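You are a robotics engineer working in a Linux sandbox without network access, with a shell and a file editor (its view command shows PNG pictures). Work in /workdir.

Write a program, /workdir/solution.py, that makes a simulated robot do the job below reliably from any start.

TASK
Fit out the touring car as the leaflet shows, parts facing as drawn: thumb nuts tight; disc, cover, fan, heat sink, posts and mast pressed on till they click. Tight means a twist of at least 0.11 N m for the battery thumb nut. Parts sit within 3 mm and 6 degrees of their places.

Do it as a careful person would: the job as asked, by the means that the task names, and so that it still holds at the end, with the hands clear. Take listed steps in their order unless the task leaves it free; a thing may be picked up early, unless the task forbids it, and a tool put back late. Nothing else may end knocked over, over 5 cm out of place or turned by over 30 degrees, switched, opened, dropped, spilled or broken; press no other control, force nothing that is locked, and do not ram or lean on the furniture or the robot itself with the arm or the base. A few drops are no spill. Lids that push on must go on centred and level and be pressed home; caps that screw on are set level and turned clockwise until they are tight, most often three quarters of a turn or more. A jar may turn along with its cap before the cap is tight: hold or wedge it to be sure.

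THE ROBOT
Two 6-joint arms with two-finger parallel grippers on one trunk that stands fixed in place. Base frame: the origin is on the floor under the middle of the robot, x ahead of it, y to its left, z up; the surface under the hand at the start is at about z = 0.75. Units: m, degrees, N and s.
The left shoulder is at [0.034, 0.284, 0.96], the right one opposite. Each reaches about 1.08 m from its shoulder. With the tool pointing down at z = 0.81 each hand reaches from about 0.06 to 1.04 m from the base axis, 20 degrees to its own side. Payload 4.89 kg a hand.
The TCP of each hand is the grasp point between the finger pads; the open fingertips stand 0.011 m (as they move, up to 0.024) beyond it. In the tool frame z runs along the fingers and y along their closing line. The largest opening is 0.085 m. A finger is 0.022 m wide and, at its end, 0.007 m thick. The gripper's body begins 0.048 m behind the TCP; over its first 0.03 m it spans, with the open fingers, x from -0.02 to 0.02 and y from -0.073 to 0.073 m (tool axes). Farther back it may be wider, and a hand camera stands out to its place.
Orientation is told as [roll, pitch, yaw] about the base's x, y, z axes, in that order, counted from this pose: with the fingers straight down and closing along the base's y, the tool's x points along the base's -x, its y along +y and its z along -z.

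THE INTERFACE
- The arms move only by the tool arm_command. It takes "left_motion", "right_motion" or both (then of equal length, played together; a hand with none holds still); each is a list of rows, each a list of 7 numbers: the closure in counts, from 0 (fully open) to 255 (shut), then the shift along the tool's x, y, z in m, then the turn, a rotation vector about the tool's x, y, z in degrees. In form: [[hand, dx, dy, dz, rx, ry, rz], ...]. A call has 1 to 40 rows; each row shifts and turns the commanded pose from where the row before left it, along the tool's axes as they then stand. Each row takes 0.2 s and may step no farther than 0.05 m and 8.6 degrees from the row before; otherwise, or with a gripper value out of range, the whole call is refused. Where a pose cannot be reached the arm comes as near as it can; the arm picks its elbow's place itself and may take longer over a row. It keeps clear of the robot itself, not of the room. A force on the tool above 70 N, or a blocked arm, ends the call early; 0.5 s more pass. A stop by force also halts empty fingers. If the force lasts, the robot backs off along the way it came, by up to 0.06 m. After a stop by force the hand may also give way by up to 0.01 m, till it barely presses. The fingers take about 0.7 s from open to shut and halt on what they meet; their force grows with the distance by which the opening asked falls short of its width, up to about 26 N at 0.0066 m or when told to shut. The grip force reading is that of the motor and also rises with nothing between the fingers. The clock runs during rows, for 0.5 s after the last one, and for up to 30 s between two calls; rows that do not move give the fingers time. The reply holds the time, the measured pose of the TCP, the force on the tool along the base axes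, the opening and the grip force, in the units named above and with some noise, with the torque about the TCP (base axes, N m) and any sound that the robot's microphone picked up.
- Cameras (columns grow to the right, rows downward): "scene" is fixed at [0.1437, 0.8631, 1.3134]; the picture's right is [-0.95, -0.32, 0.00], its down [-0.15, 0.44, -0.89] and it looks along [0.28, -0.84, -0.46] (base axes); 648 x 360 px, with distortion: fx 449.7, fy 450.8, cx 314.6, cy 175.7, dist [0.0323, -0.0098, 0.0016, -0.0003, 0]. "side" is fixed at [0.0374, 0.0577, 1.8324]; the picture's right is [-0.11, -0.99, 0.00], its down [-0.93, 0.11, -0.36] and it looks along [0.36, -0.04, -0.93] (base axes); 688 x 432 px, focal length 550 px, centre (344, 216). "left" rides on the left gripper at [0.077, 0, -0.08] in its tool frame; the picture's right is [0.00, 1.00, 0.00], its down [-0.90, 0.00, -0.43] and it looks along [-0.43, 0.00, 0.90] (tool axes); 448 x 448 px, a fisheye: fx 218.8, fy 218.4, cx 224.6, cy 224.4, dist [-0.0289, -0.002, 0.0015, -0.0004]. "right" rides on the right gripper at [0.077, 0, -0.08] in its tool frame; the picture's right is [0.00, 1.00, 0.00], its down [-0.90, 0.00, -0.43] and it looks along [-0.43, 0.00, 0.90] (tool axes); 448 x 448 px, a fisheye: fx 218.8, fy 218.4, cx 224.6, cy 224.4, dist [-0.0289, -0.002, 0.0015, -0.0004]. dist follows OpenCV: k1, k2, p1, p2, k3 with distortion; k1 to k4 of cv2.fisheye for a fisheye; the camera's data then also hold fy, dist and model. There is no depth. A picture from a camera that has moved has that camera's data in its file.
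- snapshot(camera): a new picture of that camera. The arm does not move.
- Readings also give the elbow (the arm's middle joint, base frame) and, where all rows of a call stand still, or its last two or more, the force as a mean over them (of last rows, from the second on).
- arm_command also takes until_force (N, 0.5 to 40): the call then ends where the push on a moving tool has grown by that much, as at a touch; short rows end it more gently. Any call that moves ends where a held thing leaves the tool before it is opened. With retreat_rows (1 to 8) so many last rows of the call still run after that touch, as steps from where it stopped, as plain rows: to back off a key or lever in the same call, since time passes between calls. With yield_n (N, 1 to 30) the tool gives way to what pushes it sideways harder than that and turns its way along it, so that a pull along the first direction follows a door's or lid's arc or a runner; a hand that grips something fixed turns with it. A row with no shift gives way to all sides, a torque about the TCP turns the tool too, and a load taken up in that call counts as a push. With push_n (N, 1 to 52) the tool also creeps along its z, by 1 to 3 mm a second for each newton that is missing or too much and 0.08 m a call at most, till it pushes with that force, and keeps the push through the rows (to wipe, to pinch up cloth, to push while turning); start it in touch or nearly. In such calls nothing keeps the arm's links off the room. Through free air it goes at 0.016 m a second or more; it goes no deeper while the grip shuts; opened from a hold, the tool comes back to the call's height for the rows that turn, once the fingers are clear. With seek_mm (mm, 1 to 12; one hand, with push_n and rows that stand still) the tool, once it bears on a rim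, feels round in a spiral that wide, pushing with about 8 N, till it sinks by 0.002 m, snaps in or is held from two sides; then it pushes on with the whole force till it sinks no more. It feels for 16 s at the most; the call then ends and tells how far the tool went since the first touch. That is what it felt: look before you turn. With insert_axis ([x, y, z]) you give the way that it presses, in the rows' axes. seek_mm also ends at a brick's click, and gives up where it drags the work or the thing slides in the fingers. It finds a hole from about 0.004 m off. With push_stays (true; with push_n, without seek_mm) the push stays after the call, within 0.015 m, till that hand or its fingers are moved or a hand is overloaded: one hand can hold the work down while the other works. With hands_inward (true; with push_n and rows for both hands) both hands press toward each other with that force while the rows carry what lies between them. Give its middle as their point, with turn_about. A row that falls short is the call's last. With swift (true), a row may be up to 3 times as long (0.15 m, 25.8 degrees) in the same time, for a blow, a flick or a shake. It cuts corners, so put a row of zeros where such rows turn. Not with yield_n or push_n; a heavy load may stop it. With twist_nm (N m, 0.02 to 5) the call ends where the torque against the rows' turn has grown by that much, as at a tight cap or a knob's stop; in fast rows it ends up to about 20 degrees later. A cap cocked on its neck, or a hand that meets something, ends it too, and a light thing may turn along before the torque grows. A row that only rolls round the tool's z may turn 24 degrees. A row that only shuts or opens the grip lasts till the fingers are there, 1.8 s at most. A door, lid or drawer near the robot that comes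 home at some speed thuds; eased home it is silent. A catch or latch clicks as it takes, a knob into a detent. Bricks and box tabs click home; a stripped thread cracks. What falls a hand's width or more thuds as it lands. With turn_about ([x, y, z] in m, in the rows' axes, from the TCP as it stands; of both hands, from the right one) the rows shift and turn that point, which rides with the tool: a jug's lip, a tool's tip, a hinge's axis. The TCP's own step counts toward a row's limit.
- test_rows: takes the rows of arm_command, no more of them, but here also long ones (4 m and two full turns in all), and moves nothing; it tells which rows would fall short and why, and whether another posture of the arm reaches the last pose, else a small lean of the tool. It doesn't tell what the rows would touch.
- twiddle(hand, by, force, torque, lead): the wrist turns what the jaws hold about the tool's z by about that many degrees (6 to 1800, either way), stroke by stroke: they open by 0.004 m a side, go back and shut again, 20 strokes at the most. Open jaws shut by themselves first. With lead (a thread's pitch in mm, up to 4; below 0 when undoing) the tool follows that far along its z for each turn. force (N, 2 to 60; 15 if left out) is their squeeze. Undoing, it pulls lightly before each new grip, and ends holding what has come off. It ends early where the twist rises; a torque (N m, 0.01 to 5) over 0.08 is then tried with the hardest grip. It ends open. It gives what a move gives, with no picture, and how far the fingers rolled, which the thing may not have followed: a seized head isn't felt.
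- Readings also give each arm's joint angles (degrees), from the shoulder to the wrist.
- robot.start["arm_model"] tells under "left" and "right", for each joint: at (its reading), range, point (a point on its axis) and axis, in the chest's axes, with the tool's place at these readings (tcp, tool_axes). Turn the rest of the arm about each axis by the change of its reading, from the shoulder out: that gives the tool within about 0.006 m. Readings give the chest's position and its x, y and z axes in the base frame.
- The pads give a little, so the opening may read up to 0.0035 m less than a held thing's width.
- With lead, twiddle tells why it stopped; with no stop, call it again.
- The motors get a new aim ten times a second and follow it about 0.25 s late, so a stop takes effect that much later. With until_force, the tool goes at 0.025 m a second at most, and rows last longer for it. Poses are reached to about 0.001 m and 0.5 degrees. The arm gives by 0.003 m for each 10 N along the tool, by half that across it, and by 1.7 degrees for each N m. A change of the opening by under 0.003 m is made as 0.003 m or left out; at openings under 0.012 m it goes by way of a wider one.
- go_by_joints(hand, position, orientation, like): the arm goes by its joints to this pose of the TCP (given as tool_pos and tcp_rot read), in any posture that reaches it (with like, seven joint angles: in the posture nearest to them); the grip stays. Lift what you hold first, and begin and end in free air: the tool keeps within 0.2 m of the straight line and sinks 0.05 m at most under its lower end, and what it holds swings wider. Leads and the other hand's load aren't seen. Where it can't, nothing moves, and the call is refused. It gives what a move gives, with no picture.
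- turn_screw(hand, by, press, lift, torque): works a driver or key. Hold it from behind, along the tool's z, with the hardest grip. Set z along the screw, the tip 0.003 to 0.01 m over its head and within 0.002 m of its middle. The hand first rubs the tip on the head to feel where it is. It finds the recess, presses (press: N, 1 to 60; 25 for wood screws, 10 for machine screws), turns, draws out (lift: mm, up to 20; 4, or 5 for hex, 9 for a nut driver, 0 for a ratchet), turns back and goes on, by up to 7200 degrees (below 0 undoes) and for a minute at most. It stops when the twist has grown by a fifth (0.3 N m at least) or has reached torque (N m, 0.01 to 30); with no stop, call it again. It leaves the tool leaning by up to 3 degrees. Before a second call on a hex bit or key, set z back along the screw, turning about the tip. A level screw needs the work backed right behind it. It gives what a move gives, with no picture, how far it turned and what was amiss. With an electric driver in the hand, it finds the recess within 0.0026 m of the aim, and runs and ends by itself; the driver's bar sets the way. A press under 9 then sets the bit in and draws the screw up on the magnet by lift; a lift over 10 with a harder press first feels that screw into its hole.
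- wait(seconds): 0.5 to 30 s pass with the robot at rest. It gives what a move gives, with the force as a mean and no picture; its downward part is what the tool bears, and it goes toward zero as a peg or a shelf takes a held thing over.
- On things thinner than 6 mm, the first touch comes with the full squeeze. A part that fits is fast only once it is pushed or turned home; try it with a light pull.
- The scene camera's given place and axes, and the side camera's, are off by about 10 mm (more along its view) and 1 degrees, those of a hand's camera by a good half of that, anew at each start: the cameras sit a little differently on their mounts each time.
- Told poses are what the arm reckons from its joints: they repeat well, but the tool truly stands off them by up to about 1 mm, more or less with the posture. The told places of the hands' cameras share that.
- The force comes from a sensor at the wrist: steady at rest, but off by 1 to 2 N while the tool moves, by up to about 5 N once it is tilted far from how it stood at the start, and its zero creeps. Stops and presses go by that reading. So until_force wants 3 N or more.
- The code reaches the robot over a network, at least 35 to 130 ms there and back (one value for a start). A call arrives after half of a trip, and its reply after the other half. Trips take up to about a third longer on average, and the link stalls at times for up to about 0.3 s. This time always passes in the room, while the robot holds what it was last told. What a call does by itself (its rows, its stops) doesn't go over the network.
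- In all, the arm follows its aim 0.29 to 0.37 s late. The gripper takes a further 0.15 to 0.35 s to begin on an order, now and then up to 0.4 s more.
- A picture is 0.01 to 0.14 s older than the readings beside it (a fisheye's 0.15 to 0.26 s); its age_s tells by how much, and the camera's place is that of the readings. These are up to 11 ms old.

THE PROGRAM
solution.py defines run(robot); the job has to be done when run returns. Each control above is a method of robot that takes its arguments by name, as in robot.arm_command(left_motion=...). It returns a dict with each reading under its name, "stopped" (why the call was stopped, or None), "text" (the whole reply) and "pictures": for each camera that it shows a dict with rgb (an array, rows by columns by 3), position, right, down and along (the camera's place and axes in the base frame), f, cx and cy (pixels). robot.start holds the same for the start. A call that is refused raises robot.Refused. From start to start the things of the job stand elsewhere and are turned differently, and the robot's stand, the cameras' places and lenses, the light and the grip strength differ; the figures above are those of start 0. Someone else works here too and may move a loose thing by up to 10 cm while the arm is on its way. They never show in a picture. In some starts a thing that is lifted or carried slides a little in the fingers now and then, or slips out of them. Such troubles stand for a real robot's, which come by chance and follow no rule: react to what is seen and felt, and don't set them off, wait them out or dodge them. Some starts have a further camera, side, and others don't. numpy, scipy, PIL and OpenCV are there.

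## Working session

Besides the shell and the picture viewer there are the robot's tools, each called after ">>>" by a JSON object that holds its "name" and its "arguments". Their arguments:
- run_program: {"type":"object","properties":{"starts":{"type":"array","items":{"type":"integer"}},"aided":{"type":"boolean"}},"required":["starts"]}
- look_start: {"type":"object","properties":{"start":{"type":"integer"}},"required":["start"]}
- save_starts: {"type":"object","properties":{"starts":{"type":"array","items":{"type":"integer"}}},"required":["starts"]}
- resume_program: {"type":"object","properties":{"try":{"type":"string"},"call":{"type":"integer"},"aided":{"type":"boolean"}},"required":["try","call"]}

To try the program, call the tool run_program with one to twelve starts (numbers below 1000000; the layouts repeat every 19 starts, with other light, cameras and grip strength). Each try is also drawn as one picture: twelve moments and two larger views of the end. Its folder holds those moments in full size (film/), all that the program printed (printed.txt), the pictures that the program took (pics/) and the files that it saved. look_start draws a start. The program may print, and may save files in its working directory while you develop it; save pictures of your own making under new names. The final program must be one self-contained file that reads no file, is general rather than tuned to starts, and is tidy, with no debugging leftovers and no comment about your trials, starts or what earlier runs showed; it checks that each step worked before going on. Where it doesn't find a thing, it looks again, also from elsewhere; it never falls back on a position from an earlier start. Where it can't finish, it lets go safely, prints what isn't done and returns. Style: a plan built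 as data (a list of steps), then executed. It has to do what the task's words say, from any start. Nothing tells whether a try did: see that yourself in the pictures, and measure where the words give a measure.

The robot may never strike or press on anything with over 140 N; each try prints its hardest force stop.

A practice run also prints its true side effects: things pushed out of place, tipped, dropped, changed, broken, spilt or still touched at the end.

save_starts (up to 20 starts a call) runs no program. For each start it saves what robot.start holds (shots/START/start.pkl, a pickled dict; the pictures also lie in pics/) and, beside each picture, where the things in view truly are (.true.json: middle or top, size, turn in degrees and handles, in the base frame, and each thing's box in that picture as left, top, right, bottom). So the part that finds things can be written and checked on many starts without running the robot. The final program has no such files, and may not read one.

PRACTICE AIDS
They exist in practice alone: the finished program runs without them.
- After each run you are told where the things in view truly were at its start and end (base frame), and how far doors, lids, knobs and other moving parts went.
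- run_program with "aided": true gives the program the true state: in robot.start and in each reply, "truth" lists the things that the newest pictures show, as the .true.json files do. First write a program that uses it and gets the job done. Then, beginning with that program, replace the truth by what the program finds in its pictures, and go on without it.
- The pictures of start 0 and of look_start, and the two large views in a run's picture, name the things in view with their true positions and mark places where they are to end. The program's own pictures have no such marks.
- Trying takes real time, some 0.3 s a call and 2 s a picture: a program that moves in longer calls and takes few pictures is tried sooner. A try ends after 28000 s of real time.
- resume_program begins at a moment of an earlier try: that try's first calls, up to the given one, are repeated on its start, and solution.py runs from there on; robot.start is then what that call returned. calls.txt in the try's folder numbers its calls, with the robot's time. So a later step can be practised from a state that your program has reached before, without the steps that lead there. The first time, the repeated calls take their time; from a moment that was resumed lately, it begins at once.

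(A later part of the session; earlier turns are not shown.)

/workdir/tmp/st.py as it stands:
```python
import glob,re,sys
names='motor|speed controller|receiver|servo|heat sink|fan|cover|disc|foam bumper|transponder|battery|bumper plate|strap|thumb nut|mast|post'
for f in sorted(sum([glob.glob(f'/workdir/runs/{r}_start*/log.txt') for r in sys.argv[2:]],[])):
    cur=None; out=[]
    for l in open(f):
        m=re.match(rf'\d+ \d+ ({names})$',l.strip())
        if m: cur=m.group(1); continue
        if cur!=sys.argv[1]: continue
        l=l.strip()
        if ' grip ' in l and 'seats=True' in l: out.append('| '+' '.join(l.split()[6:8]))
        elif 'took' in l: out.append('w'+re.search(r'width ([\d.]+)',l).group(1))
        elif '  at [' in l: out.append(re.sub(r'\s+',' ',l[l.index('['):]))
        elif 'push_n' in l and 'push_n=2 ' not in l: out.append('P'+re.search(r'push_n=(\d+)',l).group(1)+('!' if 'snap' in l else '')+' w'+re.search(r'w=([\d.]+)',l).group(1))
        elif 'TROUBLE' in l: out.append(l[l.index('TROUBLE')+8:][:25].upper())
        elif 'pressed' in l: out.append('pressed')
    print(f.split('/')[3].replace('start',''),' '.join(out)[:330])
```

```bash
cd /workdir && cat src/40_arm.py && python3 dev/lg.py 027_1016 "foam bumper" | cut -c1-220 | head -150
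```

```text
# ---------------------------------------------------------------------------------------------
# The arms
# ---------------------------------------------------------------------------------------------

HAND_DOWN = turn(Y, 180)
TRUNK = Solid([box("dark", (-200, 150), 1100, (0, 960))])
ROW_SHIFT, ROW_TURN, ROW_COUNT = 45.0, 8.2, 40
# How far the arm gives for each newton on the tool.
GIVE = 0.35


class Trouble(Exception):
    """Something did not go as planned."""


def signed_angle(a, b, axis):
    return np.degrees(np.arctan2(np.cross(a, b) @ axis, a @ b - (a @ axis) * (b @ axis)))


def wrapped(angle, middle=0.0):
    return (angle - middle + 180) % 360 - 180 + middle


class Linkage:
    """The six joints of an arm in the base frame, kept in the posture that they start in."""

    def __init__(self, model, chest):
        self.used = used = [i for i, (low, high) in enumerate(model["range"]) if high > low]
        self.angles, self.ranges = np.array(model["at"])[used], np.array(model["range"])[used]
        self.axes = unit(np.array(model["axis"])[used] @ chest[:3, :3].T)
        self.points = moved(chest, 1000 * np.array(model["point"])[used])
        self.tool = chest @ pose_of(np.transpose(model["tool_axes"]), 1000 * np.array(model["tcp"]))
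        self.wrist = self.points[4] + self.axes[4] * ((self.points[5] - self.points[4]) @ self.axes[4])

    def joint(self, index, change):
        return shift(*self.points[index]) @ turn(self.axes[index], change) @ shift(*-self.points[index])

    def solve(self, tool, slack):
        """The joint angles for a tool pose and the places of elbow and wrist, or None."""
        axes, points, motion = self.axes, self.points, tool @ inverse(self.tool)
        up, across, wrist = axes[0], axes[1], moved(motion, self.wrist)
        reach = (wrist - points[0]) * (1, 1, 0)
        aside = (self.wrist - points[0]) @ across / length(reach)
        if abs(aside) > 0.8:
            return None
        ahead = np.cross(across, Z)
        first = signed_angle(ahead, reach, up) - up[2] * np.degrees(np.arcsin(aside))
        swung = inverse(self.joint(0, first)) @ motion
        last_axis = swung[:3, :3] @ axes[5]
        fifth_axis = unit(np.cross(across, last_axis)) * np.sign(np.cross(across, axes[5]) @ axes[4])
        pitch = signed_angle(axes[4], fifth_axis, across)
        fourth_point = moved(swung, self.wrist) + turn(across, pitch)[:3, :3] @ (points[3] - self.wrist)
        upper, lower, span = (v - (v @ across) * across for v in
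                              (points[2] - points[1], points[3] - points[2], fourth_point - points[1]))
        cosine = (span @ span - upper @ upper - lower @ lower) / (2 * length(upper) * length(lower))
        if abs(cosine) > 0.99 - slack / 500:
            return None
        third = np.degrees(np.arccos(cosine)) - signed_angle(upper, lower, across)
        second = signed_angle(upper + turn(across, third)[:3, :3] @ lower, span, across)
        levelled = inverse(turn(across, pitch)) @ swung
        fifth = signed_angle(axes[5], levelled[:3, :3] @ axes[5], axes[4])
        sixth = signed_angle(axes[4], (inverse(turn(axes[4], fifth)) @ levelled)[:3, :3] @ axes[4], axes[5])
        changes = np.array([first, second, third, second + third - pitch, fifth, sixth])
        angles = wrapped(self.angles + changes, self.ranges.mean(1))
        if (angles < self.ranges[:, 0] + slack).any() or (angles > self.ranges[:, 1] - slack).any():
            return None
        elbow = moved(self.joint(1, second), points[2])
        return angles, np.vstack([moved(self.joint(0, first), np.array([elbow, fourth_point])), wrist])


class Arm:
    """One arm with its hand and camera. Its poses are in the bench's frame, as it sees that."""

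    def __init__(self, robot, side):
        self.robot, self.side, self.reading = robot, side, robot.start
        chest = pose_of(np.transpose(robot.start["chest axes"]), 1000 * np.array(robot.start["chest position"]))
        self.linkage = Linkage(robot.start["arm_model"][side], chest)
        self.base, self.mount, self.palette = SAME, CAMERA_MOUNT, None
        self.counts, self.snaps = counts_for(self.opening), 0

    def read(self, name):
        return np.array(self.reading[f"{self.side}_{name}"], float)

    @property
    def tool(self):
        rotation = Rotation.from_euler("xyz", self.read("tcp_rot"), degrees=True).as_matrix()
        return self.base @ pose_of(rotation, 1000 * self.read("tool_pos")) @ HAND_DOWN

    @property
    def opening(self):
        return 1000 * float(self.read("width"))

    @property
    def upthrust(self):
        return self.read("contact_force")[2]

    def posture(self, tool, slack):
        """The joint angles for a tool pose and the places of elbow and wrist, or None."""
        solution = self.linkage.solve(inverse(self.base) @ tool, slack)
        return solution and (solution[0], moved(self.base, solution[1]))

    @property
    def shoulder(self):
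        return moved(self.base, self.linkage.points[0])

    @property
    def angles(self):
        return self.read("joint angles")[self.linkage.used]

    def rows(self, way, stride=ROW_SHIFT):
        rows, here = [], self.tool
        for there in way:
            twist = twist_between(here, there)
            count = int(np.ceil(max(length(twist[:3]) / stride, length(twist[3:]) / ROW_TURN, 1e-9)))
            for done in np.arange(count) / count:
                step = twist[:3] @ turn(twist[3:], done)[:3, :3] / count / 1000
                rows.append([self.counts, *step.tolist(), *(twist[3:] / count).tolist()])
            here = there
        return rows

    def still(self, count):
        return [[self.counts] + [0.0] * 6] * count

    def call(self, control, **arguments):
        """Use one of the robot's controls, and tell why it was stopped, if it was."""
        try:
            self.reading = control(**arguments)
        except self.robot.Refused as refusal:
            raise Trouble(f"the robot refused: {refusal}") from refusal
        heard = str(self.reading.get("heard"))
        self.snaps += ("snap" in heard) - ("pop" in heard)
        DEBUG(self, arguments)
        return self.reading["stopped"]

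    def send(self, rows, **options):
        for start in range(0, len(rows), ROW_COUNT):
            motion = {f"{self.side}_motion": rows[start:start + ROW_COUNT]}
            if self.call(self.robot.arm_command, **motion, **options):
                break
        return self.reading["stopped"]

    def can_follow(self, way):
        """Whether the robot finds all of a way within this arm's reach."""
        poses = [self.tool] + way[::-int(np.ceil(len(way) / ROW_COUNT))][::-1]
        rows = [[self.counts, *(twist[:3] / 1000).tolist(), *twist[3:].tolist()]
                for twist in map(twist_between, poses, poses[1:])]
        try:
            return "fall short" not in self.robot.test_rows(**{f"{self.side}_motion": rows})["text"]
        except self.robot.Refused:
            return True

    def follow(self, way, stride=ROW_SHIFT):
        """Go through free air along the poses of a way."""
        stopped = self.send(self.rows(way, stride) + self.still(1))
        if stopped or length((self.tool - way[-1])[:3, 3]) > 6:
            note("  short", twist_between(self.tool, way[-1]), self.angles, self.reading["text"][:200])
            raise Trouble(f"the {self.side} arm did not arrive: {stopped or 'it fell short'}")

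    def feel(self, *way, force=4, stride=4):
        """Go along a way, but stop at a touch; tell how far its end is then."""
        self.send(self.rows(way, stride) + self.still(1), until_force=force)
        return length((self.tool - way[-1])[:3, 3])

    def push(self, force, **options):
        """Press straight down, and then ease off."""
        down = (-self.tool[2, :3]).tolist()
        self.send(self.still(6), push_n=force, insert_axis=down, **options)
        if self.upthrust > 5:
            self.send(self.still(4), push_n=2, insert_axis=down)

    def set_opening(self, opening):
        self.counts = counts_for(opening)
        self.send(self.still(3))

    def twiddle(self, degrees, torque, lead):
        """Screw on what is between the fingers, and tell why that ended early, if it did."""
        stopped = self.call(self.robot.twiddle, hand=self.side, by=degrees, torque=torque, lead=lead)
        self.counts = counts_for(self.opening)
        return stopped

    def picture(self):
        return View(self.robot.snapshot(camera=self.side)["pictures"][self.side], self)



#469 t683 foam bumper 
 479 seen 0.61 o1.4 [202.8 220.1 1.9] [-148 -89 59] | misfit 220.4 -36.1 119.4 | grip left SPOT c7.4 1/45 w18+10/10 to [300 4 19.4] [180 -45 30] | took 0.1 w12.0/18.0 0.5 | down: left 0.3 
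 507 seen 0.62 o1.4 [313.5 12 8.3] [0 0 31] | misfit 122.5 -29.7 31.1 | grip left SEAT c2.4 1/0 w36+10/10 | took 1.1 w24.0/36.0 3.9 | TF=[1 1 0] | at [-0.1 0.3 30.3] | > push=10 seek=3 z=91.1 F=[5 2 8] w=24.0 | > push=2 
 550 seen 0.54 o1.2 [313.9 12.4 8.5] [180 -3 31] | misfit 123.0 -29.5 30.9 | grip left SEAT c5.4 3/0 w36+10/10 | took 0.6 w24.4/36.0 1.9 | TF=[1 0 0] | at [0.1 0.2 30.1] | > push=10 seek=3 z=90.2 F=[5 3 7] w=24.0 | > pus
 595 seen 0.60 o1.5 [313.8 12.3 8.6] [-180 -3 31] | misfit 122.8 -29.4 30.8 | grip left SEAT c7.2 30/30 w36+10/10 | took 0.6 w24.4/36.0 1.4 | TF=[2 0 0] | at [0.3 0.3 29.9] | > push=10 seek=3 z=91.8 F=[0 -6 7] w=24.4 | >
 639 seen 0.59 o1.4 [313.7 10.6 8.5] [-180 -3 29] | misfit 122.5 -29.5 29.3 | grip left SEAT c7.2 30/30 w36+10/10 | took 1.5 w24.4/36.0 4.0 | TF=[0 2 2] | at [0.7 -0.5 30.1] | > push=10 seek=3 z=93.3 F=[-6 3 8] w=24.4 | 
 684 seen 0.58 o1.4 [313 10.9 8.1] [0 -3 30] | misfit 121.9 -29.9 30.6 | grip left SPOT c0.5 3/0 w36+10/10 to [300 4 9.4] [180 0 30] | took 1.8 w24.4/36.0 3.4 | down: left 1.4 
 713 seen 0.55 o1.4 [301.2 3.9 9] [0 -1 31] | misfit 109.6 -29.0 30.6 | grip left SEAT c10.1 30/30 w36+10/10 | took 0.3 w24.4/36.0 2.7 | TF=[2 -1 -2] | at [0 -0.1 30.7] | > push=10 seek=3 z=92.2 F=[6 1 5] w=24.4 | > push
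 758 seen 0.58 o1.4 [300.6 3.4 8.3] [0 -3 29] | misfit 109.1 -29.7 28.9 | grip left SEAT c10.1 30/30 w36+10/10 | took 0.9 w24.4/36.0 3.0 | TF=[0 1 2] | at [0.5 0 30.1] | > push=10 seek=3 z=92.5 F=[-3 5 8] w=24.4 | > push
 803 seen 0.58 o1.4 [300 3.3 8.5] [0 -3 30] | misfit 108.5 -29.5 30.2 | grip left SPOT c0.5 3/0 w36+10/10 to [300 4 9.4] [180 0 30] | took 1.1 w25.2/36.0 -0.5 | down: left 0.5 
 831 seen 0.56 o1.4 [299.9 4.9 8.8] [0 0 29] | misfit 108.4 -29.2 29.0 | grip left SEAT c14.2 0/0 w36+10/10 | took 1.0 w24.0/36.0 2.4 | TF=[1 0 1] | at [0.3 -0.4 30.8] | > push=10 seek=3 z=91.6 F=[2 0 6] w=24.0 | > push=
#1252 t2456 foam bumper 
 1262 seen 0.60 o1.3 [299.5 5.3 8.7] [-180 -2 29] | misfit 108.1 -29.3 28.9 | grip left SPOT c0.5 2/0 w36+10/10 to [300 4 9.4] [180 0 30] | took 1.1 w24.4/36.0 2.0 | TF=[1 1 1] | down: left 0.2 
 1292 seen 0.57 o1.5 [299.9 3.5 8.9] [0 -1 30] | misfit 108.3 -29.1 30.1 | grip left SPOT c0.3 1/0 w36+10/10 to [300 4 9.4] [180 0 30] | took 0.8 w24.4/36.0 -0.6 | down: left 0.9 
 1320 seen 0.56 o1.4 [299.5 4.1 8.8] [0 -1 30] | misfit 108.0 -29.2 29.9 | grip left SPOT c0.4 1/0 w36+10/10 to [300 4 9.4] [180 0 30] | took 1.0 w24.0/36.0 0.0 | down: left 0.8 
 1348 seen 0.56 o1.4 [299.6 3.5 9] [0 -1 30] | misfit 108.1 -29.0 30.2 | grip left SPOT c0.4 1/0 w36+10/10 to [300 4 9.4] [180 0 30] | took 0.5 w24.0/36.0 -0.3 | down: left 0.6 
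 1376 seen 0.56 o1.5 [299.5 3.7 8.9] [0 -1 30] | misfit 108.0 -29.1 30.1 | grip left SPOT c0.3 1/0 w36+10/10 to [300 4 9.4] [180 0 30] | took 0.8 w24.0/36.0 -0.9 | down: left 0.6 
 1404 seen 0.56 o1.4 [300.4 3.4 8.8] [0 -1 30] | misfit 108.9 -29.2 30.2 | grip left SEAT c19.1 30/30 w36+10/10 | took 1.3 w24.4/36.0 -0.4 | TF=[2 -1 0] | at [-0.4 0 30.3] | > push=10 seek=3 z=88.3 F=[2 3 5] w=36.0 | > p
 1440 seen 0.55 o0.7 [191.8 0.3 37.9] [-180 1 0] | misfit 0.4 -0.1 0.8
```

```bash
cd /workdir && cat src/52_grips.py && grep -n -A14 "^FOAM" src/20_models.py
```

```text
# ---------------------------------------------------------------------------------------------
# Choosing grips
# ---------------------------------------------------------------------------------------------

# The room between each finger and the part, the margin round the hand, and what that stance costs.
STANCES = (5.0, 3.0, 0.0), (3.5, 1.5, 0.6), (2.2, 0.6, 1.8)
# The most that the hand may lean and roll, the least share of a full grip, and the least opening it goes to directly.
STEEPEST, MOST_ROLL, LEAST_FIRM, LEAST_OPENING = 66.0, 50.0, 0.22, 12.5
# The offsets of the pads along a handle, and the angles at which the fingers may meet it.
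ASIDES, SKEWS = range(-14, 15, 2), (0, 8, -8, 15, -15, 22, -22)
# How far above its goal a part is brought through free air, and how far the open hand then draws back.
HOVER, RETREAT = 42.0, 28.0


class Hold:
    """A way to put the pads on a handle: the tool's frame when the fingertips are at its middle."""

    def __init__(self, kind, handle, frame):
        self.kind, self.handle, self.width = kind, handle, handle.width
        self.frame = handle.frame @ frame @ shift(z=-fingertip(handle.width))

    @property
    def patch(self):
        """Points of the handle in the tool's frame."""
        return moved(inverse(self.frame), self.handle.points)

    @cached_property
    def deepest(self):
        """How far the hand can advance before it meets the part itself or has the whole handle."""
        blocks = hand_blocks(self.width, self.width + 2 * STANCES[0][0])
        blocks[:5, 2] += 1.2
        whole = min(self.patch[:, 2].max() - fingertip(self.width) + 3, 14)
        return min(headroom(self.frame, self.kind.solid.cloud, blocks, 1.0), whole)

    def slack(self, frame):
        """How much wider than the handle the fingers have to be to pass the part in another frame."""
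        x, y, z = moved(inverse(frame), self.kind.solid.cloud).T
        passed = (np.abs(x) < PAD_WIDTH / 2 + 1) & (z < fingertip(self.width) + self.deepest)
        return 2 * np.abs(y[passed]).max(initial=self.width / 2) - self.width

    @cached_property
    def least_looseness(self):
        return self.looseness(self.deepest)

    def looseness(self, advance, least=LEAST_FIRM):
        """What speaks against the grip at some depth: a small patch, or one far from the part's middle."""
        patch = self.patch
        inward, behind = PAD_WIDTH / 2 - np.abs(patch[:, 0]), fingertip(self.width) + advance - patch[:, 2]
        depths = np.min([inward, behind, PAD_LENGTH - behind, (inward + behind - 2.6) / np.sqrt(2)], 0)
        covered, (wide, high) = np.clip((depths - 0.5) / 2.5, 0, 1), self.handle.size
        firm = covered.mean() * high / 11 if self.handle.round else np.sqrt(covered.mean() * wide * high) / 14
        if firm < least:
            return np.inf
        middle = covered @ patch / covered.sum()
        return 1.5 / min(firm, 1) - 1.5 + length(moved(self.frame, middle)[:2]) / 12 + abs(middle[0]) / 20


@lru_cache(maxsize=2)
def holds_of(kind, spare):
    handles = kind.handles + kind.spare_handles * spare
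    holds = [Hold(kind, handle, turn(Y, angle) @ flip @ shift(aside)) for handle, angle, flip, aside in
             product(handles, range(0, 360, 15), TWO_WAYS, ASIDES)]
    return np.array(holds), np.array([hold.frame[:3, :3] for hold in holds])


def slant(directions):
    """The angle between some directions and straight down."""
    return np.degrees(np.arccos(np.clip(-directions[..., 2], -1, 1)))


def awkwardness(tools, leeway=0):
    """What it costs to hold the hand turned in these ways."""
    slants, rolls = slant(tools[..., :3, 2]), np.abs(slant(tools[..., :3, 1]) - 90)
    return np.where((slants < STEEPEST + leeway) & (rolls < MOST_ROLL + leeway), slants / 60 + rolls / 30, np.inf)


def tilt_of(kind, rotations):
    """How far a part is from standing as it does on the car, whichever way it faces."""
    ups = np.array([like[:3, 2] for like in kind.fits])
    return np.degrees(np.arccos(np.clip((rotations[..., 2, :3] @ ups.T).max(-1), -1, 1)))


def askew(kind, rotations):
    """How far a part is from lying flat on one of its sides."""
    ups = rotations[..., 2, :3]
    if kind.axis is None:
        return np.degrees(np.arccos(np.abs(ups).max(-1).clip(0, 1)))
    slope = np.degrees(np.arcsin(np.abs(ups @ kind.axis).clip(0, 1)))
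    return slope if kind.lettering else np.minimum(slope, 90 - slope)


class OnSeat:
    """The ways to bring a part to its seat: in each of its like turns, and let go at each of some heights."""

    def __init__(self, kind, seat, heights):
        self.poses = np.array([raised(seat @ like, height) for height in heights for like in kind.fits])
        self.place = seat[:3, 3]

    def costs(self, frames):
        early = self.poses[:, 2, 3] - self.poses[0, 2, 3]
        return 2 * awkwardness(self.poses[:, None, :3, :3] @ frames) + early[:, None] / 5

    def pose(self, way, hold):
        return self.poses[way]


class OnSpot:
    """The ways to set a part down at a free place, the cheaper the nearer it gets to standing as on the car."""

    LEANS = [turn(Y, angle) for angle in range(-45, 61, 15)] + [turn(X, 45), turn(X, -45)]
    DETOUR = 14

    def __init__(self, planner, part, pose, place):
        self.kind, self.place, self.tilt, self.ruled_out = part.kind, place, tilt_of(part.kind, pose), []
        corners, skin = part.kind.solid.corners, part.kind.solid.skin(1.5)[0]
        foot = corners[corners[:, 2] < corners[:, 2].min() + 1]
        height = np.average(skin[:, 2], weights=skin[:, 6]) - foot[:, 2].min()
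        tipping = np.degrees(np.arctan(np.ptp(foot[:, :2], axis=0).min() / 2 / height))
        self.tipping = 5 if part.kind.lettering else 0.74 * tipping
        ways = list(product((0.3, 2.5, 5)[:2 + (self.tipping > 20)], self.LEANS, ANY_WAY[::2]))
        self.drops = np.array([drop for drop, _, _ in ways])
        self.tools = np.array([spin @ HAND_DOWN @ lean for _, lean, spin in ways])

        cloud, blocks = planner.scene.cloud(place, part), hand_blocks(10, 45)
        leaning = [placed(spin @ turn(Y, 60) @ HAND_DOWN @ turn(Z, 180), place + 8 * Z) @ shift(z=-35)
                   for spin in ANY_WAY]
        shut = np.array([headroom(tool, cloud, blocks, 3) < 0 or planner.joints(tool) is None for tool in leaning])
        self.cramped = 2.0 * shut + 1.0 * np.roll(shut, 1) + 1.0 * np.roll(shut, -1)

    def costs(self, frames):
        """A part that is left on its side should point to where the hand can lean for the next grip."""
        kind = self.kind
        rotations = self.tools[:, None, :3, :3].astype(np.float32) @ np.float32(frames).transpose(0, 2, 1)
        tilts, skews = tilt_of(kind, rotations), askew(kind, rotations)
        headings = np.round(np.degrees(np.arctan2(rotations[..., 1, 2], rotations[..., 0, 2])) / 15).astype(int)
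        facing = (rotations[..., 0, :] @ np.array([like[:3, 0] for like in kind.fits]).T).max(-1)
        ahead = 3 + tilts / 12 + self.DETOUR * (tilts > self.tilt - 25) + (tilts > 50) * self.cramped[headings]
        costs = np.select([tilts < self.tipping, (skews < 12) | (np.abs(tilts - self.tilt) < 10)],
                          [0.7 * (1 - facing), ahead], np.inf)
        axes = [2] if kind.axis is not None and not kind.lettering else [0, 2]
        for pose in self.ruled_out:
            costs += 10 * ((rotations * pose[:3, :3]).sum(-2)[..., axes].min(-1) > 0.92)
        return costs + skews / 12 + (awkwardness(self.tools) + self.drops / 4)[:, None]

    def pose(self, way, hold):
        pose = placed(self.tools[way] @ inverse(hold.frame), self.place)
        return raised(pose, self.drops[way] + self.place[2] - moved(pose, self.kind.solid.corners)[:, 2].min())


@dataclass
class Grip:
    """How a part is moved: the tool's pose as it takes it and in the part's frame, the openings, and the goal."""
    take: np.ndarray
    hold: np.ndarray
    width: float
    opening: float
    release: float
    goal: np.ndarray
    seats: bool
    cost: float
    leads_on: bool = False

    @property
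    def put(self):
        return self.goal @ self.hold


def choose_grip(planner, part, pose, target, daring=False, skew=0, budget=3000):
    """The best grip that takes a part from a pose to a target, or None.

    A daring grip may be shallow and lean far. Skewed fingers turn the part as they shut.
    """
    firm, leeway = (LEAST_FIRM / 2.5, 20) if daring else (LEAST_FIRM, 0)
    clouds = [planner.scene.cloud(place, part) for place in (pose[:3, 3], target.place)]
    since, known, best = planner.arm.angles, {}, None

    def headrooms(end, tool, width, slack=0):
        """How far the hand can advance from a pose in each stance, and its joint angles there."""
        key = end, width, *tool.round(1).ravel().tolist()
        if key not in known:
            rooms = [headroom(tool, clouds[end], hand_blocks(width, width + 2 * room + slack), margin)
                     for room, margin, _ in STANCES]
            barred = any(length((tool - other)[:3, 3]) < 35 and angle_between(tool, other) < 10
                         for other in planner.barred)
            known[key] = rooms, planner.joints(tool) if rooms[-1] > -12 and not barred else None
        return known[key]

    holds, frames = holds_of(part.kind, daring)
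    tools = pose[:3, :3] @ frames
    failures = sum((tools * tool[:3, :3]).sum((1, 2)) > 2.85 for tool in part.bad_grips)
    costs = awkwardness(tools, leeway) + 3 * failures ** 2
    holds, frames, costs = (values[np.isfinite(costs)] for values in (holds, frames, costs))
    costs = costs + np.repeat(target.costs(frames[::len(ASIDES)]), len(ASIDES), 1)
    for index in np.flatnonzero(np.isfinite(costs).any(0)):
        costs[:, index] += holds[index].least_looseness
    blocked, hopeful = set(), np.flatnonzero(np.isfinite(costs))
    for way, index in zip(*np.unravel_index(hopeful[np.argsort(costs.flat[hopeful], kind="stable")], costs.shape)):
        hold, cost = holds[index], costs[way, index]
        if cost >= (best.cost if best else np.inf) or len(known) > budget:
            break
        if index in blocked:
            continue
        tips = shift(*moved(pose @ hold.frame, fingertip(hold.width) * Z))
        start = tips @ turn(Z, skew) @ inverse(tips) @ pose @ hold.frame
        slack = skew and hold.slack(inverse(pose) @ start)
        takes, first = headrooms(0, start, hold.width, slack)
        if first is None or hold.looseness(min(hold.deepest, takes[-1]), firm) == np.inf:
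            blocked.add(index)
            continue
        goal = target.pose(way, hold)
        puts, last = headrooms(1, goal @ hold.frame, hold.width)
        if last is None:
            continue
        cost += (np.abs(first - since).max() + np.abs(last - first).max()) / 1500 - hold.least_looseness
        for (take, (room, _, cramp)), (put, (release, _, pinch)) in product(zip(takes, STANCES), zip(puts, STANCES)):
            advance = min(hold.deepest, take, put)
            total = cost + cramp + pinch + hold.looseness(advance, firm) + slack / 5
            if total < (best.cost if best else np.inf):
                openings = (max(hold.width + more, LEAST_OPENING) for more in (2 * room + slack, 2 * release))
                best = Grip(start @ shift(z=advance), hold.frame @ shift(z=advance), hold.width, *openings,
                            goal, isinstance(target, OnSeat), total)
    return best


def free_spots(planner, part):
    """Places on an arm's side of the board that have much room round them and are near a part, the best first."""
    columns = (-100, 380) if planner.arm.side == "left" else (-380, 100)
    spots = plan_grid(np.arange(*columns, 10), np.arange(*BOARD[1], 10), 0).reshape(-1, 3)
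    spots = spots[within(spots, BOARD, part.kind.solid.radius + 12)]
    points = np.vstack([moved(pose, solid.cloud[::6]) for solid, pose in planner.scene.things(part)])
    rooms = np.array([(length(points[:, :2] - spot[:2]) - 0.3 * points[:, 2]).min() for spot in spots])
    merits, chosen = np.minimum(rooms, part.kind.solid.radius + 60) - length(spots - part.place) / 25, []
    for index in np.argsort(-merits):
        if not chosen or rooms[index] > part.kind.solid.radius + 8 and min(length(spots[index] - chosen)) > 70:
            chosen.append(spots[index])
    return chosen[:3]


def plan_move(planner, part, seat, moves):
    """The grip that brings a part to its seat or, where that is awkward, to a place that it can go on from."""
    direct = choose_grip(planner, part, part.pose, seat)
    if direct and direct.cost < 6 + 3 * moves:
        return direct

    def leads_on(pose, place):
        if tilt_of(part.kind, pose) < 50:
            upright = placed(turn(Z, signed_angle(X, pose[:3, 0], Z)), place)
            return bool(choose_grip(planner, part, raised(upright, -part.kind.solid.corners[:, 2].min()), seat))
        onward = (choose_grip(planner, part, pose, seat)
                  or choose_grip(planner, part, pose, OnSpot(planner, part, pose, place)))
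        return bool(onward) and onward.cost < 22

    fallback = None
    for place in free_spots(planner, part):
        spot = OnSpot(planner, part, part.pose, place)
        for _ in range(3):
            grip = choose_grip(planner, part, part.pose, spot)
            if grip is None:
                break
            if direct and direct.cost < grip.cost + 2:
                return direct
            grip.leads_on = leads_on(grip.goal, place)
            if grip.leads_on:
                return grip
            fallback = fallback or grip
            spot.ruled_out.append(grip.goal)
    return direct or fallback


def plan_rescue(planner, part):
    """A daring grip that brings a part out of a corner into the open, or None."""
    spot = OnSpot(planner, part, part.pose, free_spots(planner, part)[0])
    grips = [choose_grip(planner, part, part.pose, spot, True, skew) for skew in SKEWS]
    return min(filter(None, grips), key=lambda grip: grip.cost, default=None)


def standoff_for(part, grip):
    """How far back from a grip the fingertips are clear of the part."""
    depth = fingertip(grip.width) - moved(inverse(grip.hold), part.kind.solid.corners)[:, 2].min()
    return min(depth, 40) + 12


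def retreat(tool, distance=RETREAT):
    """The way by which the open hand leaves a part: back along the fingers, a halt, and up."""
    back = tool @ shift(z=-distance)
    return [back, back, raised(back, 30)]


def rehearse(planner, part, grip):
    """Whether the arm has ways to a grip, on to its goal and away. An end that it cannot get to is barred."""
    end = grip.take
    with suppress(Trouble):
        way = planner.approach(grip.take, grip.opening, standoff_for(part, grip))
        way += [grip.take, *planner.way_out(part, grip)]
        if planner.joints(way[-1]) is not None and planner.arm.can_follow(way):
            end = grip.put
            way += planner.route(raised(grip.put, HOVER), grip.width, (part, grip.hold), way)
            way.append(grip.put)
            away = retreat(grip.put)
            if planner.arm.posture(away[-1], 0) and all(map(planner.arm.can_follow, (way, way + away))):
                return True
    planner.barred.append(end)
    note("  barred", "take" if end is grip.take else "put", show_pose(end))
    return False


def find_grip(planner, part, seat, moves):
    """The best grip for the next move of a part that the arm can carry out, or None."""
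    planner.barred.clear()
    for _ in range(12):
        grip = plan_move(planner, part, seat, moves) or plan_rescue(planner, part)
        if grip is None or rehearse(planner, part, grip):
            return grip
    return None


def presses(planner, part, depth):
    """Poses in which the shut fingertips touch the middle of a part's top and can go on down, the best first."""
    above = part.place + 100 * Z
    top = above - Z * part.kind.solid.cast(moved(inverse(part.pose), above), -part.pose[2:3, :3])[0][0]
    cloud, blocks, found = planner.scene.cloud(top, part), hand_blocks(0, 0), []
    leans = [0 * X] + [angle * spin[:3, 0] for angle in (12, 25) for spin in ANY_WAY[::3]]
    for lean, spin in product(leans, range(0, 360, 30)):
        tool = hand_pose(top, spin, lean) @ shift(z=-fingertip(0))
        angles = planner.joints(tool)
        if angles is not None and headroom(raised(tool, -depth), cloud, blocks, 2) > 0:
            found.append((length(lean) / 3 + planner.effort(tool, angles), tool))
    return [tool for _, tool in sorted(found, key=lambda entry: entry[0])]


137:FOAM = Kind(
138-    "foam bumper",
139-    [slab("foam", [(18, -25), (18, 25)] + arc(-5.6, 53.3, 12.6, 25, 180, 5) + arc(-5.6, -53.3, 12.6, 180, 335, 5),
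140-          18)]
141-    + [rod("shade", 7, face(z), shift(-7.6, y)) for y in (30, -30) for z in (9, -9)],
142-    ("foam",), EITHER_FACE, flats(36, 50, 18, "xz"))
143-TRANSPONDER = Kind(
144-    "transponder",
145-    [box("coral", 17, 24, 12), box("white", 14, 14, face(6))],
146-    ("coral",), TWO_WAYS, flats(17, 24, 12))
147-BATTERY = Kind(
148-    "battery",
149-    [box("black", 96, 47, 25), box("teal", 80, 36.4, face(12.5)), box("white", (3.8, 37.3), 29, face(12.55))],
150-    ("teal",), [SAME], flats(96, 47, 25, "yz"), weight=2.5)
151-PLATE = Kind(
```

```bash
cd /workdir && python3 dev/lg.py 027_1016 507 550 | cut -c1-260; python3 dev/lg.py 027_1016 1404 1440 | cut -c1-260; python3 tmp/st.py "foam bumper" 022 025 027 | cut -c1-330
```

```text
 507 seen 0.62 o1.4 [313.5 12 8.3] [0 0 31] | misfit 122.5 -29.7 31.1 | grip left SEAT c2.4 1/0 w36+10/10 | took 1.1 w24.0/36.0 3.9 | TF=[1 1 0] | at [-0.1 0.3 30.3] | > push=10 seek=3 z=91.1 F=[5 2 8] w=24.0 | > push=2 z=91.2 F=[1 1 0] w=24.0 | at [-3.6 1.2 3
 550 seen 0.54 o1.2 [313.9 12.4 8.5] [180 -3 31] | misfit 123.0 -29.5 30.9

 1404 seen 0.56 o1.4 [300.4 3.4 8.8] [0 -1 30] | misfit 108.9 -29.2 30.2 | grip left SEAT c19.1 30/30 w36+10/10 | took 1.3 w24.4/36.0 -0.4 | TF=[2 -1 0] | at [-0.4 0 30.3] | > push=10 seek=3 z=88.3 F=[2 3 5] w=36.0 | > push=2 z=88.5 F=[3 3 3] w=36.0 | at [0.3 
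 1440 seen 0.55 o0.7 [191.8 0.3 37.9] [-180 1 0] | misfit 0.4 -0.1 0.8 
#1440 t2746 bumper plate
022_42 w22.9 IT SLIPPED OUT OF THE FIN | 0/0 w36+10/10 w24.8 [ 0.1 0.4 31.6] P10 w35.9 [ 0.9 0.8 -0.3]
022_44 | 0/0 w36+10/10 w24.3 [ 0.3 0. 31.6] P10 w35.9 [ 0.6 1. -0.4]
022_46 | 1/0 w36+10/10 w24.8 [ 0.4 0. 30.8] P10 w36.0 [ 0.5 0.1 -0.9]
022_47 w12.1 | 0/0 w36+10/10 w24.6 [ 0.1 0.2 31.2] P10 w36.3 [ 0.2 0.9 -1. ]
022_48 | 1/0 w36+10/10 w23.9 [-0.5 -0.5 30.9] P10 w35.9 [ 0.2 0.8 -0.6]
022_51 | 0/0 w36+10/10 w24.4 [ 0. 0.5 31.5] P10 w35.9 [ 0.9 0.5 -0.3]
022_52 w24.4 | 0/0 w36+10/10 w23.9 [-0.3 -0.7 30.5] P10 w35.9 [ 0.5 0.3 -1.1]
022_53 | 15/0 w36+10/10 w24.3 [ 0.6 -0.2 31.4] P10 w35.9 [ 0.7 1.2 -0.3]
022_55 | 0/0 w36+10/10 w24.0 [ 0.1 -0.1 31.4] P10 w36.0 [-0.2 1.3 -0.7]
022_62 | 1/0 w36+10/10 w25.2 [ 0.5 -0.1 30.9] P10 w35.9 [ 0.6 0.8 -1. ]
022_73 THE LEFT HAND HAS NO ROOM THE RIGHT HAND HAS NO ROO | 0/0 w36+10/10 w24.1 [-0.1 -0.5 31.6] P10 w36.0 [ 0.1 0.1 -1.1]
022_75 w23.9 | 1/0 w36+10/10 w23.9 [ 0.3 -0.2 31.1] P10 w35.9 [ 0.2 -0.2 -0.9]
025_190 | 1/0 w36+7/10 w24.1 [ 0.4 -0. 35.5] P10 w35.9 [ 0.3 -0. 3.4]
025_191 | 0/0 w36+10/10 w24.9 [ 0.1 0.2 31.3] P10 w36.0 [ 0.3 -0.7 -0.4]
025_193 | 42/0 w36+7/10 w25.6 [-0.3 -0.4 33.7] P10 w25.6 [-2.9 2.8 32.9] [ 0.5 0.5 34. ] P10 w36.0 [-0.5 -0.4 20.4] IT DID NOT GO IN w25.6 | 0/0 w36+10/10 w25.2 [-0.2 0.1 31.5] P10 w36.0 [ 0.6 -0. -0.5]
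025_195 | 0/0 w36+10/10 w24.0 [ 0.2 0.1 31.3] P10 w36.0 [ 0.9 1.8 28.5] [-0.4 0.2 28.8] P10 w36.0 [ 0.3 -0.1 -0.8]
025_196 | 0/0 w36+10/10 w23.5 [ 0.6 -0.1 31.3] P10 w35.9 [-0.4 0.6 -0.6]
025_197 | 0/0 w36+7/10 w24.0 [-0.5 -0.3 32.3] P10 w36.0 [0.6 1.2 1.8]
025_198 | 1/0 w36+10/10 w24.1 [-0.1 0.3 31.2] P10 w24.1 [-0.9 1.9 30.2] [-0.7 0.2 31.4] P10 w36.0 [ 1.2 1.4 -0.8]
025_200 | 0/0 w36+10/10 w24.8 [ 0.2 0.5 30.7] P10 w36.0 [ 0.2 1. -1.2]
025_201 w24.0 | 6/0 w36+10/10 w24.0 [ 0.4 -0.4 31. ] P10 w24.0 [-1.3 1.7 30.8] [ 0. -0.6 30.9] P10 w24.0 [ 3.4 6.2 30.9] IT DID NOT GO IN | 6/0 w36+10/10 w24.0 [ 0.3 -0.2 31.4] P10 w36.0 [ 0.1 1.3 28.6] [-0.1 -0.2 28.2] P10 w36.0 [ 0.5 0.4 -0.8]
025_203 | 1/0 w36+10/10 w25.2 [-0. -0.4 30.7] P10 w36.0 [ 0.1 -0.8 -1.1]
025_205 | 15/0 w36+10/10 w24.4 [ 0.3 -0.1 30.8] P10 w35.9 [ 0.5 -0.6 -1.1]
025_208 w24.8 | 0/0 w36+10/10 w24.8 [ 0.2 0.5 31.5] P10 w36.1 [ 0.2 0.7 -0.6]
027_1009 | 0/0 w36+10/10 w24.0 [-0. 0.2 31.2] P10 w36.0 [ 0.8 0.6 -0.6]
027_1011 w24.3 | 1/0 w36+10/10 w24.3 [-0.1 -0.1 30.7] P10 w35.9 [ 0.5 0.2 -1.2]
027_1012 | 0/0 w36+10/10 w25.3 [-0. -0.3 31. ] P10 w36.1 [ 1.2 -0.7 -1. ]
027_1014 | 0/0 w36+4/10 w24.5 [-0.2 -0.3 30.7] P10 w23.9 [-2.8 1.6 30.1] [-0.3 0.1 30.7] P10 w24.5 [ 3.2 7.2 31.3] IT DID NOT GO IN w24.5 | 1/0 w36+10/10 w24.5 [ 0.3 -0.5 30.8] P10 w36.0 [ 0.2 0.6 -0.8]
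027_1016 w12.0 | 1/0 w36+10/10 w24.0 [-0.1 0.3 30.3] P10 w24.0 [-3.6 1.2 30.2] [-0.1 0.7 30.2] P10 w24.4 [ 2.3 7.3 30.1] IT DID NOT GO IN | 3/0 w36+10/10 w24.4 [ 0.1 0.2 30.1] P10 w24.0 [-2.4 2.5 30.1] [ 0.3 0.4 30.4] P10 w24.4 [ 2.8 7.6 30. ] IT DID NOT GO IN | 30/30 w36+10/10 w24.4 [ 0.3 0.3 29.9] P10 w24.4 [ 1.3 1.2 29.6] [-0
027_1017 | 1/0 w36+10/10 w24.7 [ 0.4 0.5 30.6] P10 w36.0 [-0.3 1.7 -1.2]
027_1019 | 0/0 w36+10/10 w24.6 [ 0.1 0. 31.6] P10 w35.9 [ 0.7 -0.5 -0.3]
027_1021 w25.2 | 1/0 w36+10/10 w24.8 [ 0.2 0.2 30.9] P10 w36.0 [ 0.3 0.7 -0.8]
027_1022 | 16/0 w36+10/10 w24.8 [-0.2 0.4 31.1] P10 w36.0 [ 0.2 -0.1 -0.4]
027_1023 | 0/0 w36+10/10 w24.9 [-1.2 -0.1 37.3] P10 w36.5 [1.3 1.2 4.2]
027_1024 | 0/0 w36+10/10 w24.0 [-0.2 0.5 31.3] P10 w36.0 [ 0.2 0.9 -0.3]
027_1025 w24.8 | 0/0 w36+10/10 w24.8 [-0.2 -0.4 31.6] P10 w36.0 [ 0.1 0. -0.5]
```

```bash
cd /workdir && cat dev/x_dev.py && cat tmp/cfg.py && sed -n 1,75p src/20_models.py && cat tmp/ed.py
```

```text
import pickle, time, traceback, os, glob, re, fcntl, builtins
KINDS = (MOTOR, CONTROLLER, RECEIVER, SERVO, HEAT_SINK, FAN, COVER, DISC, FOAM, TRANSPONDER, BATTERY, PLATE, STRAP, MAST, NUT, POST)
np.set_printoptions(suppress=True,linewidth=170,precision=1)
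def show_pose(T): return f'{T[:3,3]} {Rotation.from_matrix(T[:3,:3]).as_euler("xyz",degrees=True).round()}'
LOG=open('log.txt','w'); DEV=dict(calls=0,t=0,keep=0,cell=None,skip=0,step=0,cpu=time.process_time(),truth=None)
CFG=dict(cap=3100,hand=1); exec(open('/workdir/tmp/cfg.py').read(),CFG)
os.makedirs('keep',exist_ok=True)
def note(*a): builtins.print(f"{DEV['calls']} {DEV['t']:.0f}",*a,file=LOG,flush=True)
def print(*a):
    if str(a[0]).startswith(('not done','all parts')): note('RESULT',*a)
import ctypes
def trim(): ctypes.CDLL('libc.so.6').malloc_trim(0)
class Halt(BaseException): pass
def DEBUG(arm,arguments):
    r=arm.reading; DEV['t']=r['t']
    o={k:v for k,v in arguments.items() if 'motion' not in k and k not in('insert_axis','hand')}
    if r['stopped'] or r.get('heard') or 'push_n' in o or o.get('until_force')==1:
        s=str(r['stopped'] or '')
        s=re.sub(r"stopped in row \d+ \(\w+ hand\): ","",s).replace('; the commanded pose is now the measured one','')
        s=re.sub(r"the force on the tool changed by as much as was asked.*","TOUCH",s)
        note(f"      > {' '.join(f'{k}={v}' for k,v in o.items())} z={arm.tool[2,3]:.1f} F={arm.read('contact_force').round()} w={arm.opening:.1f} {s[:140]} {r.get('heard') or ''}")
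    if os.path.exists('/workdir/tmp/stop') or r['t']>CFG['cap']: raise Halt()
class Counting:
    def __init__(s,robot): s._r=robot; s.start=robot.start; s.Refused=robot.Refused
    def __getattr__(s,n):
        f=getattr(s._r,n)
        def g(**k):
            DEV['calls']+=1; r=f(**k)
            if n=='snapshot': DEV['truth']=r.get('truth')
            if n=='test_rows' and 'fall short' in r['text']: note('      test:',r['text'][-150:-50])
            return r
        return g
def pack(views): return [{**{k:x for k,x in v.__dict__.items() if k in('told','opening','focal','centre','bend')},'png':cv2.imencode('.png',v.rgb)[1],'side':v.arm.side} for v in views]
def state(c): return dict(arms={a.side:(a.base,a.mount) for a in c.arms},leaflet=c.scene.leaflet,parts=[(KINDS.index(p.kind),p.pose) for p in c.scene.parts],sighted=[a.side for a in c.sighted],parked=[a.side for a in c.parked],counts={a.side:a.counts for a in c.arms},readings={a.side:{k:v for k,v in a.reading.items() if k.startswith(a.side)} for a in c.arms})
def KEEP(tag,part,views,**more):
    c=DEV['cell']; DEV['keep']+=1
    pickle.dump(dict(state(c),views=pack(views),truth=DEV['truth'],kind=part and KINDS.index(part.kind),pose=part and part.pose,index=c.scene.parts.index(part) if part in c.scene.parts else None,**more),open(f"keep/{DEV['calls']:04d}_{tag}.pkl",'wb'))
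def KEEP_HAND(f,grip,tag):
    if CFG['hand']:
        v=f.arm.picture(); KEEP('hand'+tag,Part(f.part.kind,f.arm.tool@inverse(grip.hold)),[v],hold=grip.hold,width=grip.width)
_find_parts=find_parts
def find_parts(scene,views,*a):
    if not a: KEEP('survey',None,views)
    with open('/tmp/find.lock%d'%(os.getpid()%3),'w') as f:
        fcntl.flock(f,fcntl.LOCK_EX); _find_parts(scene,views,*a); trim()
_bearings=Cell.get_bearings
def get_bearings(c):
    DEV['cell']=c; st=c.robot.start
    if st['t']>0:
        for f in sorted(glob.glob('/workdir/runs/*/keep/step*.pkl'),reverse=True):
            D=pickle.load(open(f,'rb'))
            if abs(D['t']-st['t'])<1.5 and all(np.abs(np.subtract(D['readings'][s][s+'_tool_pos'],st[s+'_tool_pos'])).max()<0.002 for s in('left','right')): break
        else: note('no checkpoint'); raise Halt()
        note('resumed',f); P=pickle.load(open(os.path.dirname(f)+'/pal.pkl','rb'))
        for a in c.arms:
            a.base,a.mount=D['arms'][a.side]; a.counts=D['counts'][a.side]
            if P[a.side]: a.palette=Palette.__new__(Palette); a.palette.__dict__.update(P[a.side])
        c.sighted=[a for a in c.arms if a.side in D['sighted']]; c.parked={a for a in c.arms if a.side in D['parked']}
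        c.scene.leaflet=D['leaflet']; DEV['skip']=CFG.get('skip',D['step']); DEV['calls']=D['calls']
        for p,(k,T) in zip(c.scene.parts,D['parts']): p.pose=T
    else:
        try: _bearings(c)
        except Exception: note('EXCEPTION',traceback.format_exc()[-900:]); raise
    pickle.dump({a.side:a.palette and a.palette.__dict__ for a in c.arms},open('keep/pal.pkl','wb'))
Cell.get_bearings=get_bearings
_fit=Fitter.fit
def fit(self):
    i=PLAN.index(self.step)
    if i<DEV['skip']: return True
    if i>CFG.get('last',99): raise Halt()
    pickle.dump(dict(state(self.cell),step=i,t=DEV['t'] or self.cell.robot.start['t'],calls=DEV['calls']),open(f"keep/step{i:02d}.pkl",'wb'))
    trim(); ok=_fit(self)
    if not ok: note('  GAVE UP')
    return ok
Fitter.fit=fit
_run=run
def run(robot):
    pickle.dump({k:v for k,v in robot.start.items()},open('keep/start.pkl','wb'))
    try: _run(Counting(robot))
    except Halt: note('halted')
    except Exception: note('EXCEPTION',traceback.format_exc()[-1200:])
cap=3500; hand=0
# ---------------------------------------------------------------------------------------------
# The parts, each in a frame that is level and faces forward when the part is seated
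# ---------------------------------------------------------------------------------------------

ALONG_X, ALONG_Y = turn(Y, 90), turn(X, -90)
TWO_WAYS = [SAME, turn(Z, 180)]
FOUR_WAYS = [turn(Z, angle) for angle in range(0, 360, 90)]
ANY_WAY = [turn(Z, angle) for angle in range(0, 360, 15)]
EITHER_FACE = [SAME, turn(X, 180)]


@dataclass
class Handle:
    """Two opposite patches for the pads, a width apart along the y axis of a frame."""
    frame: np.ndarray
    width: float
    size: tuple
    round: bool = False

    @cached_property
    def points(self):
        wide, high = self.size
        x, z = np.meshgrid((spread(min(wide / 2, 16)) - 0.5) * wide, (spread(min(high / 1.5, 16)) - 0.5) * high)
        return moved(self.frame, np.c_[x.ravel(), 0 * x.ravel(), z.ravel()])


def flats(x, y, z, axes="xyz"):
    """The handles of a box, closed on along the named axes."""
    bounds = np.array([extent(x), extent(y), extent(z)], float)
    sizes, centre = np.ptp(bounds, axis=1), shift(*bounds.mean(1))
    frames = {"x": (turn(Z, 90), [1, 0, 2]), "y": (SAME, [0, 1, 2]), "z": (turn(X, 90), [0, 2, 1])}
    return [Handle(centre @ frame, sizes[b], (sizes[a], sizes[c])) for frame, (a, b, c) in map(frames.get, axes)]


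def rounds(diameter, z, frame=SAME):
    """The handles of a cylinder, closed on across its axis."""
    low, high = extent(z)
    return [Handle(frame @ shift(z=(low + high) / 2) @ spin, diameter, (0, high - low), True)
            for spin in ANY_WAY[:12]]


def face(z):
    """The thin span of something printed on a face at this height."""
    return z, z + np.sign(z) * 0.05


def stadium(paint, width, span, z, frame=SAME):
    centre = (span - width) / 2
    return slab(paint, arc(0, centre, width / 2, 0, 180, 8) + arc(0, -centre, width / 2, 180, 360, 8), z, frame)


def rim(paint, x, y, wall, z, frame=SAME):
    """Four walls round an opening of x by y."""
    return ([box(paint, (side * x / 2, side * (x / 2 + wall)), y + 2 * wall, z, frame) for side in (1, -1)]
            + [box(paint, x, (side * y / 2, side * (y / 2 + wall)), z, frame) for side in (1, -1)])


@dataclass(eq=False)
class Kind:
    """A kind of part: its shape, the paints that give it away, the turns that keep its shape, and its handles.

    Where it may not be fitted in all of these turns, fits lists those in which it may. A twin is a turn that
    keeps its outline and colours but not its shape. Spare handles serve only to fetch it out of a corner.
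    Its weight is in newtons.
    """
    name: str
    prisms: list
    marks: tuple
    turns: list
    handles: list
    fits: list = None
    twin: np.ndarray = None
    spare_handles: list = field(default_factory=list)
    lettering: tuple = ()
    weight: float = 0.5
import os
def _p(f): return '/workdir/src/'+os.path.basename(f)
def sub(f,a,b):
    s=open(_p(f)).read()
    if s.count(a)!=1: print('FAILED sub',f,repr(a[:70]),s.count(a)); return
    open(_p(f),'w').write(s.replace(a,b))
def cut(f,a,b,new=''):
    s=open(_p(f)).read()
    try: i=s.index(a); j=s.index(b,i) if b else len(s)
    except ValueError: print('FAILED cut',f,repr(a[:70])); return
    open(_p(f),'w').write(s[:i]+new+s[j:])
```

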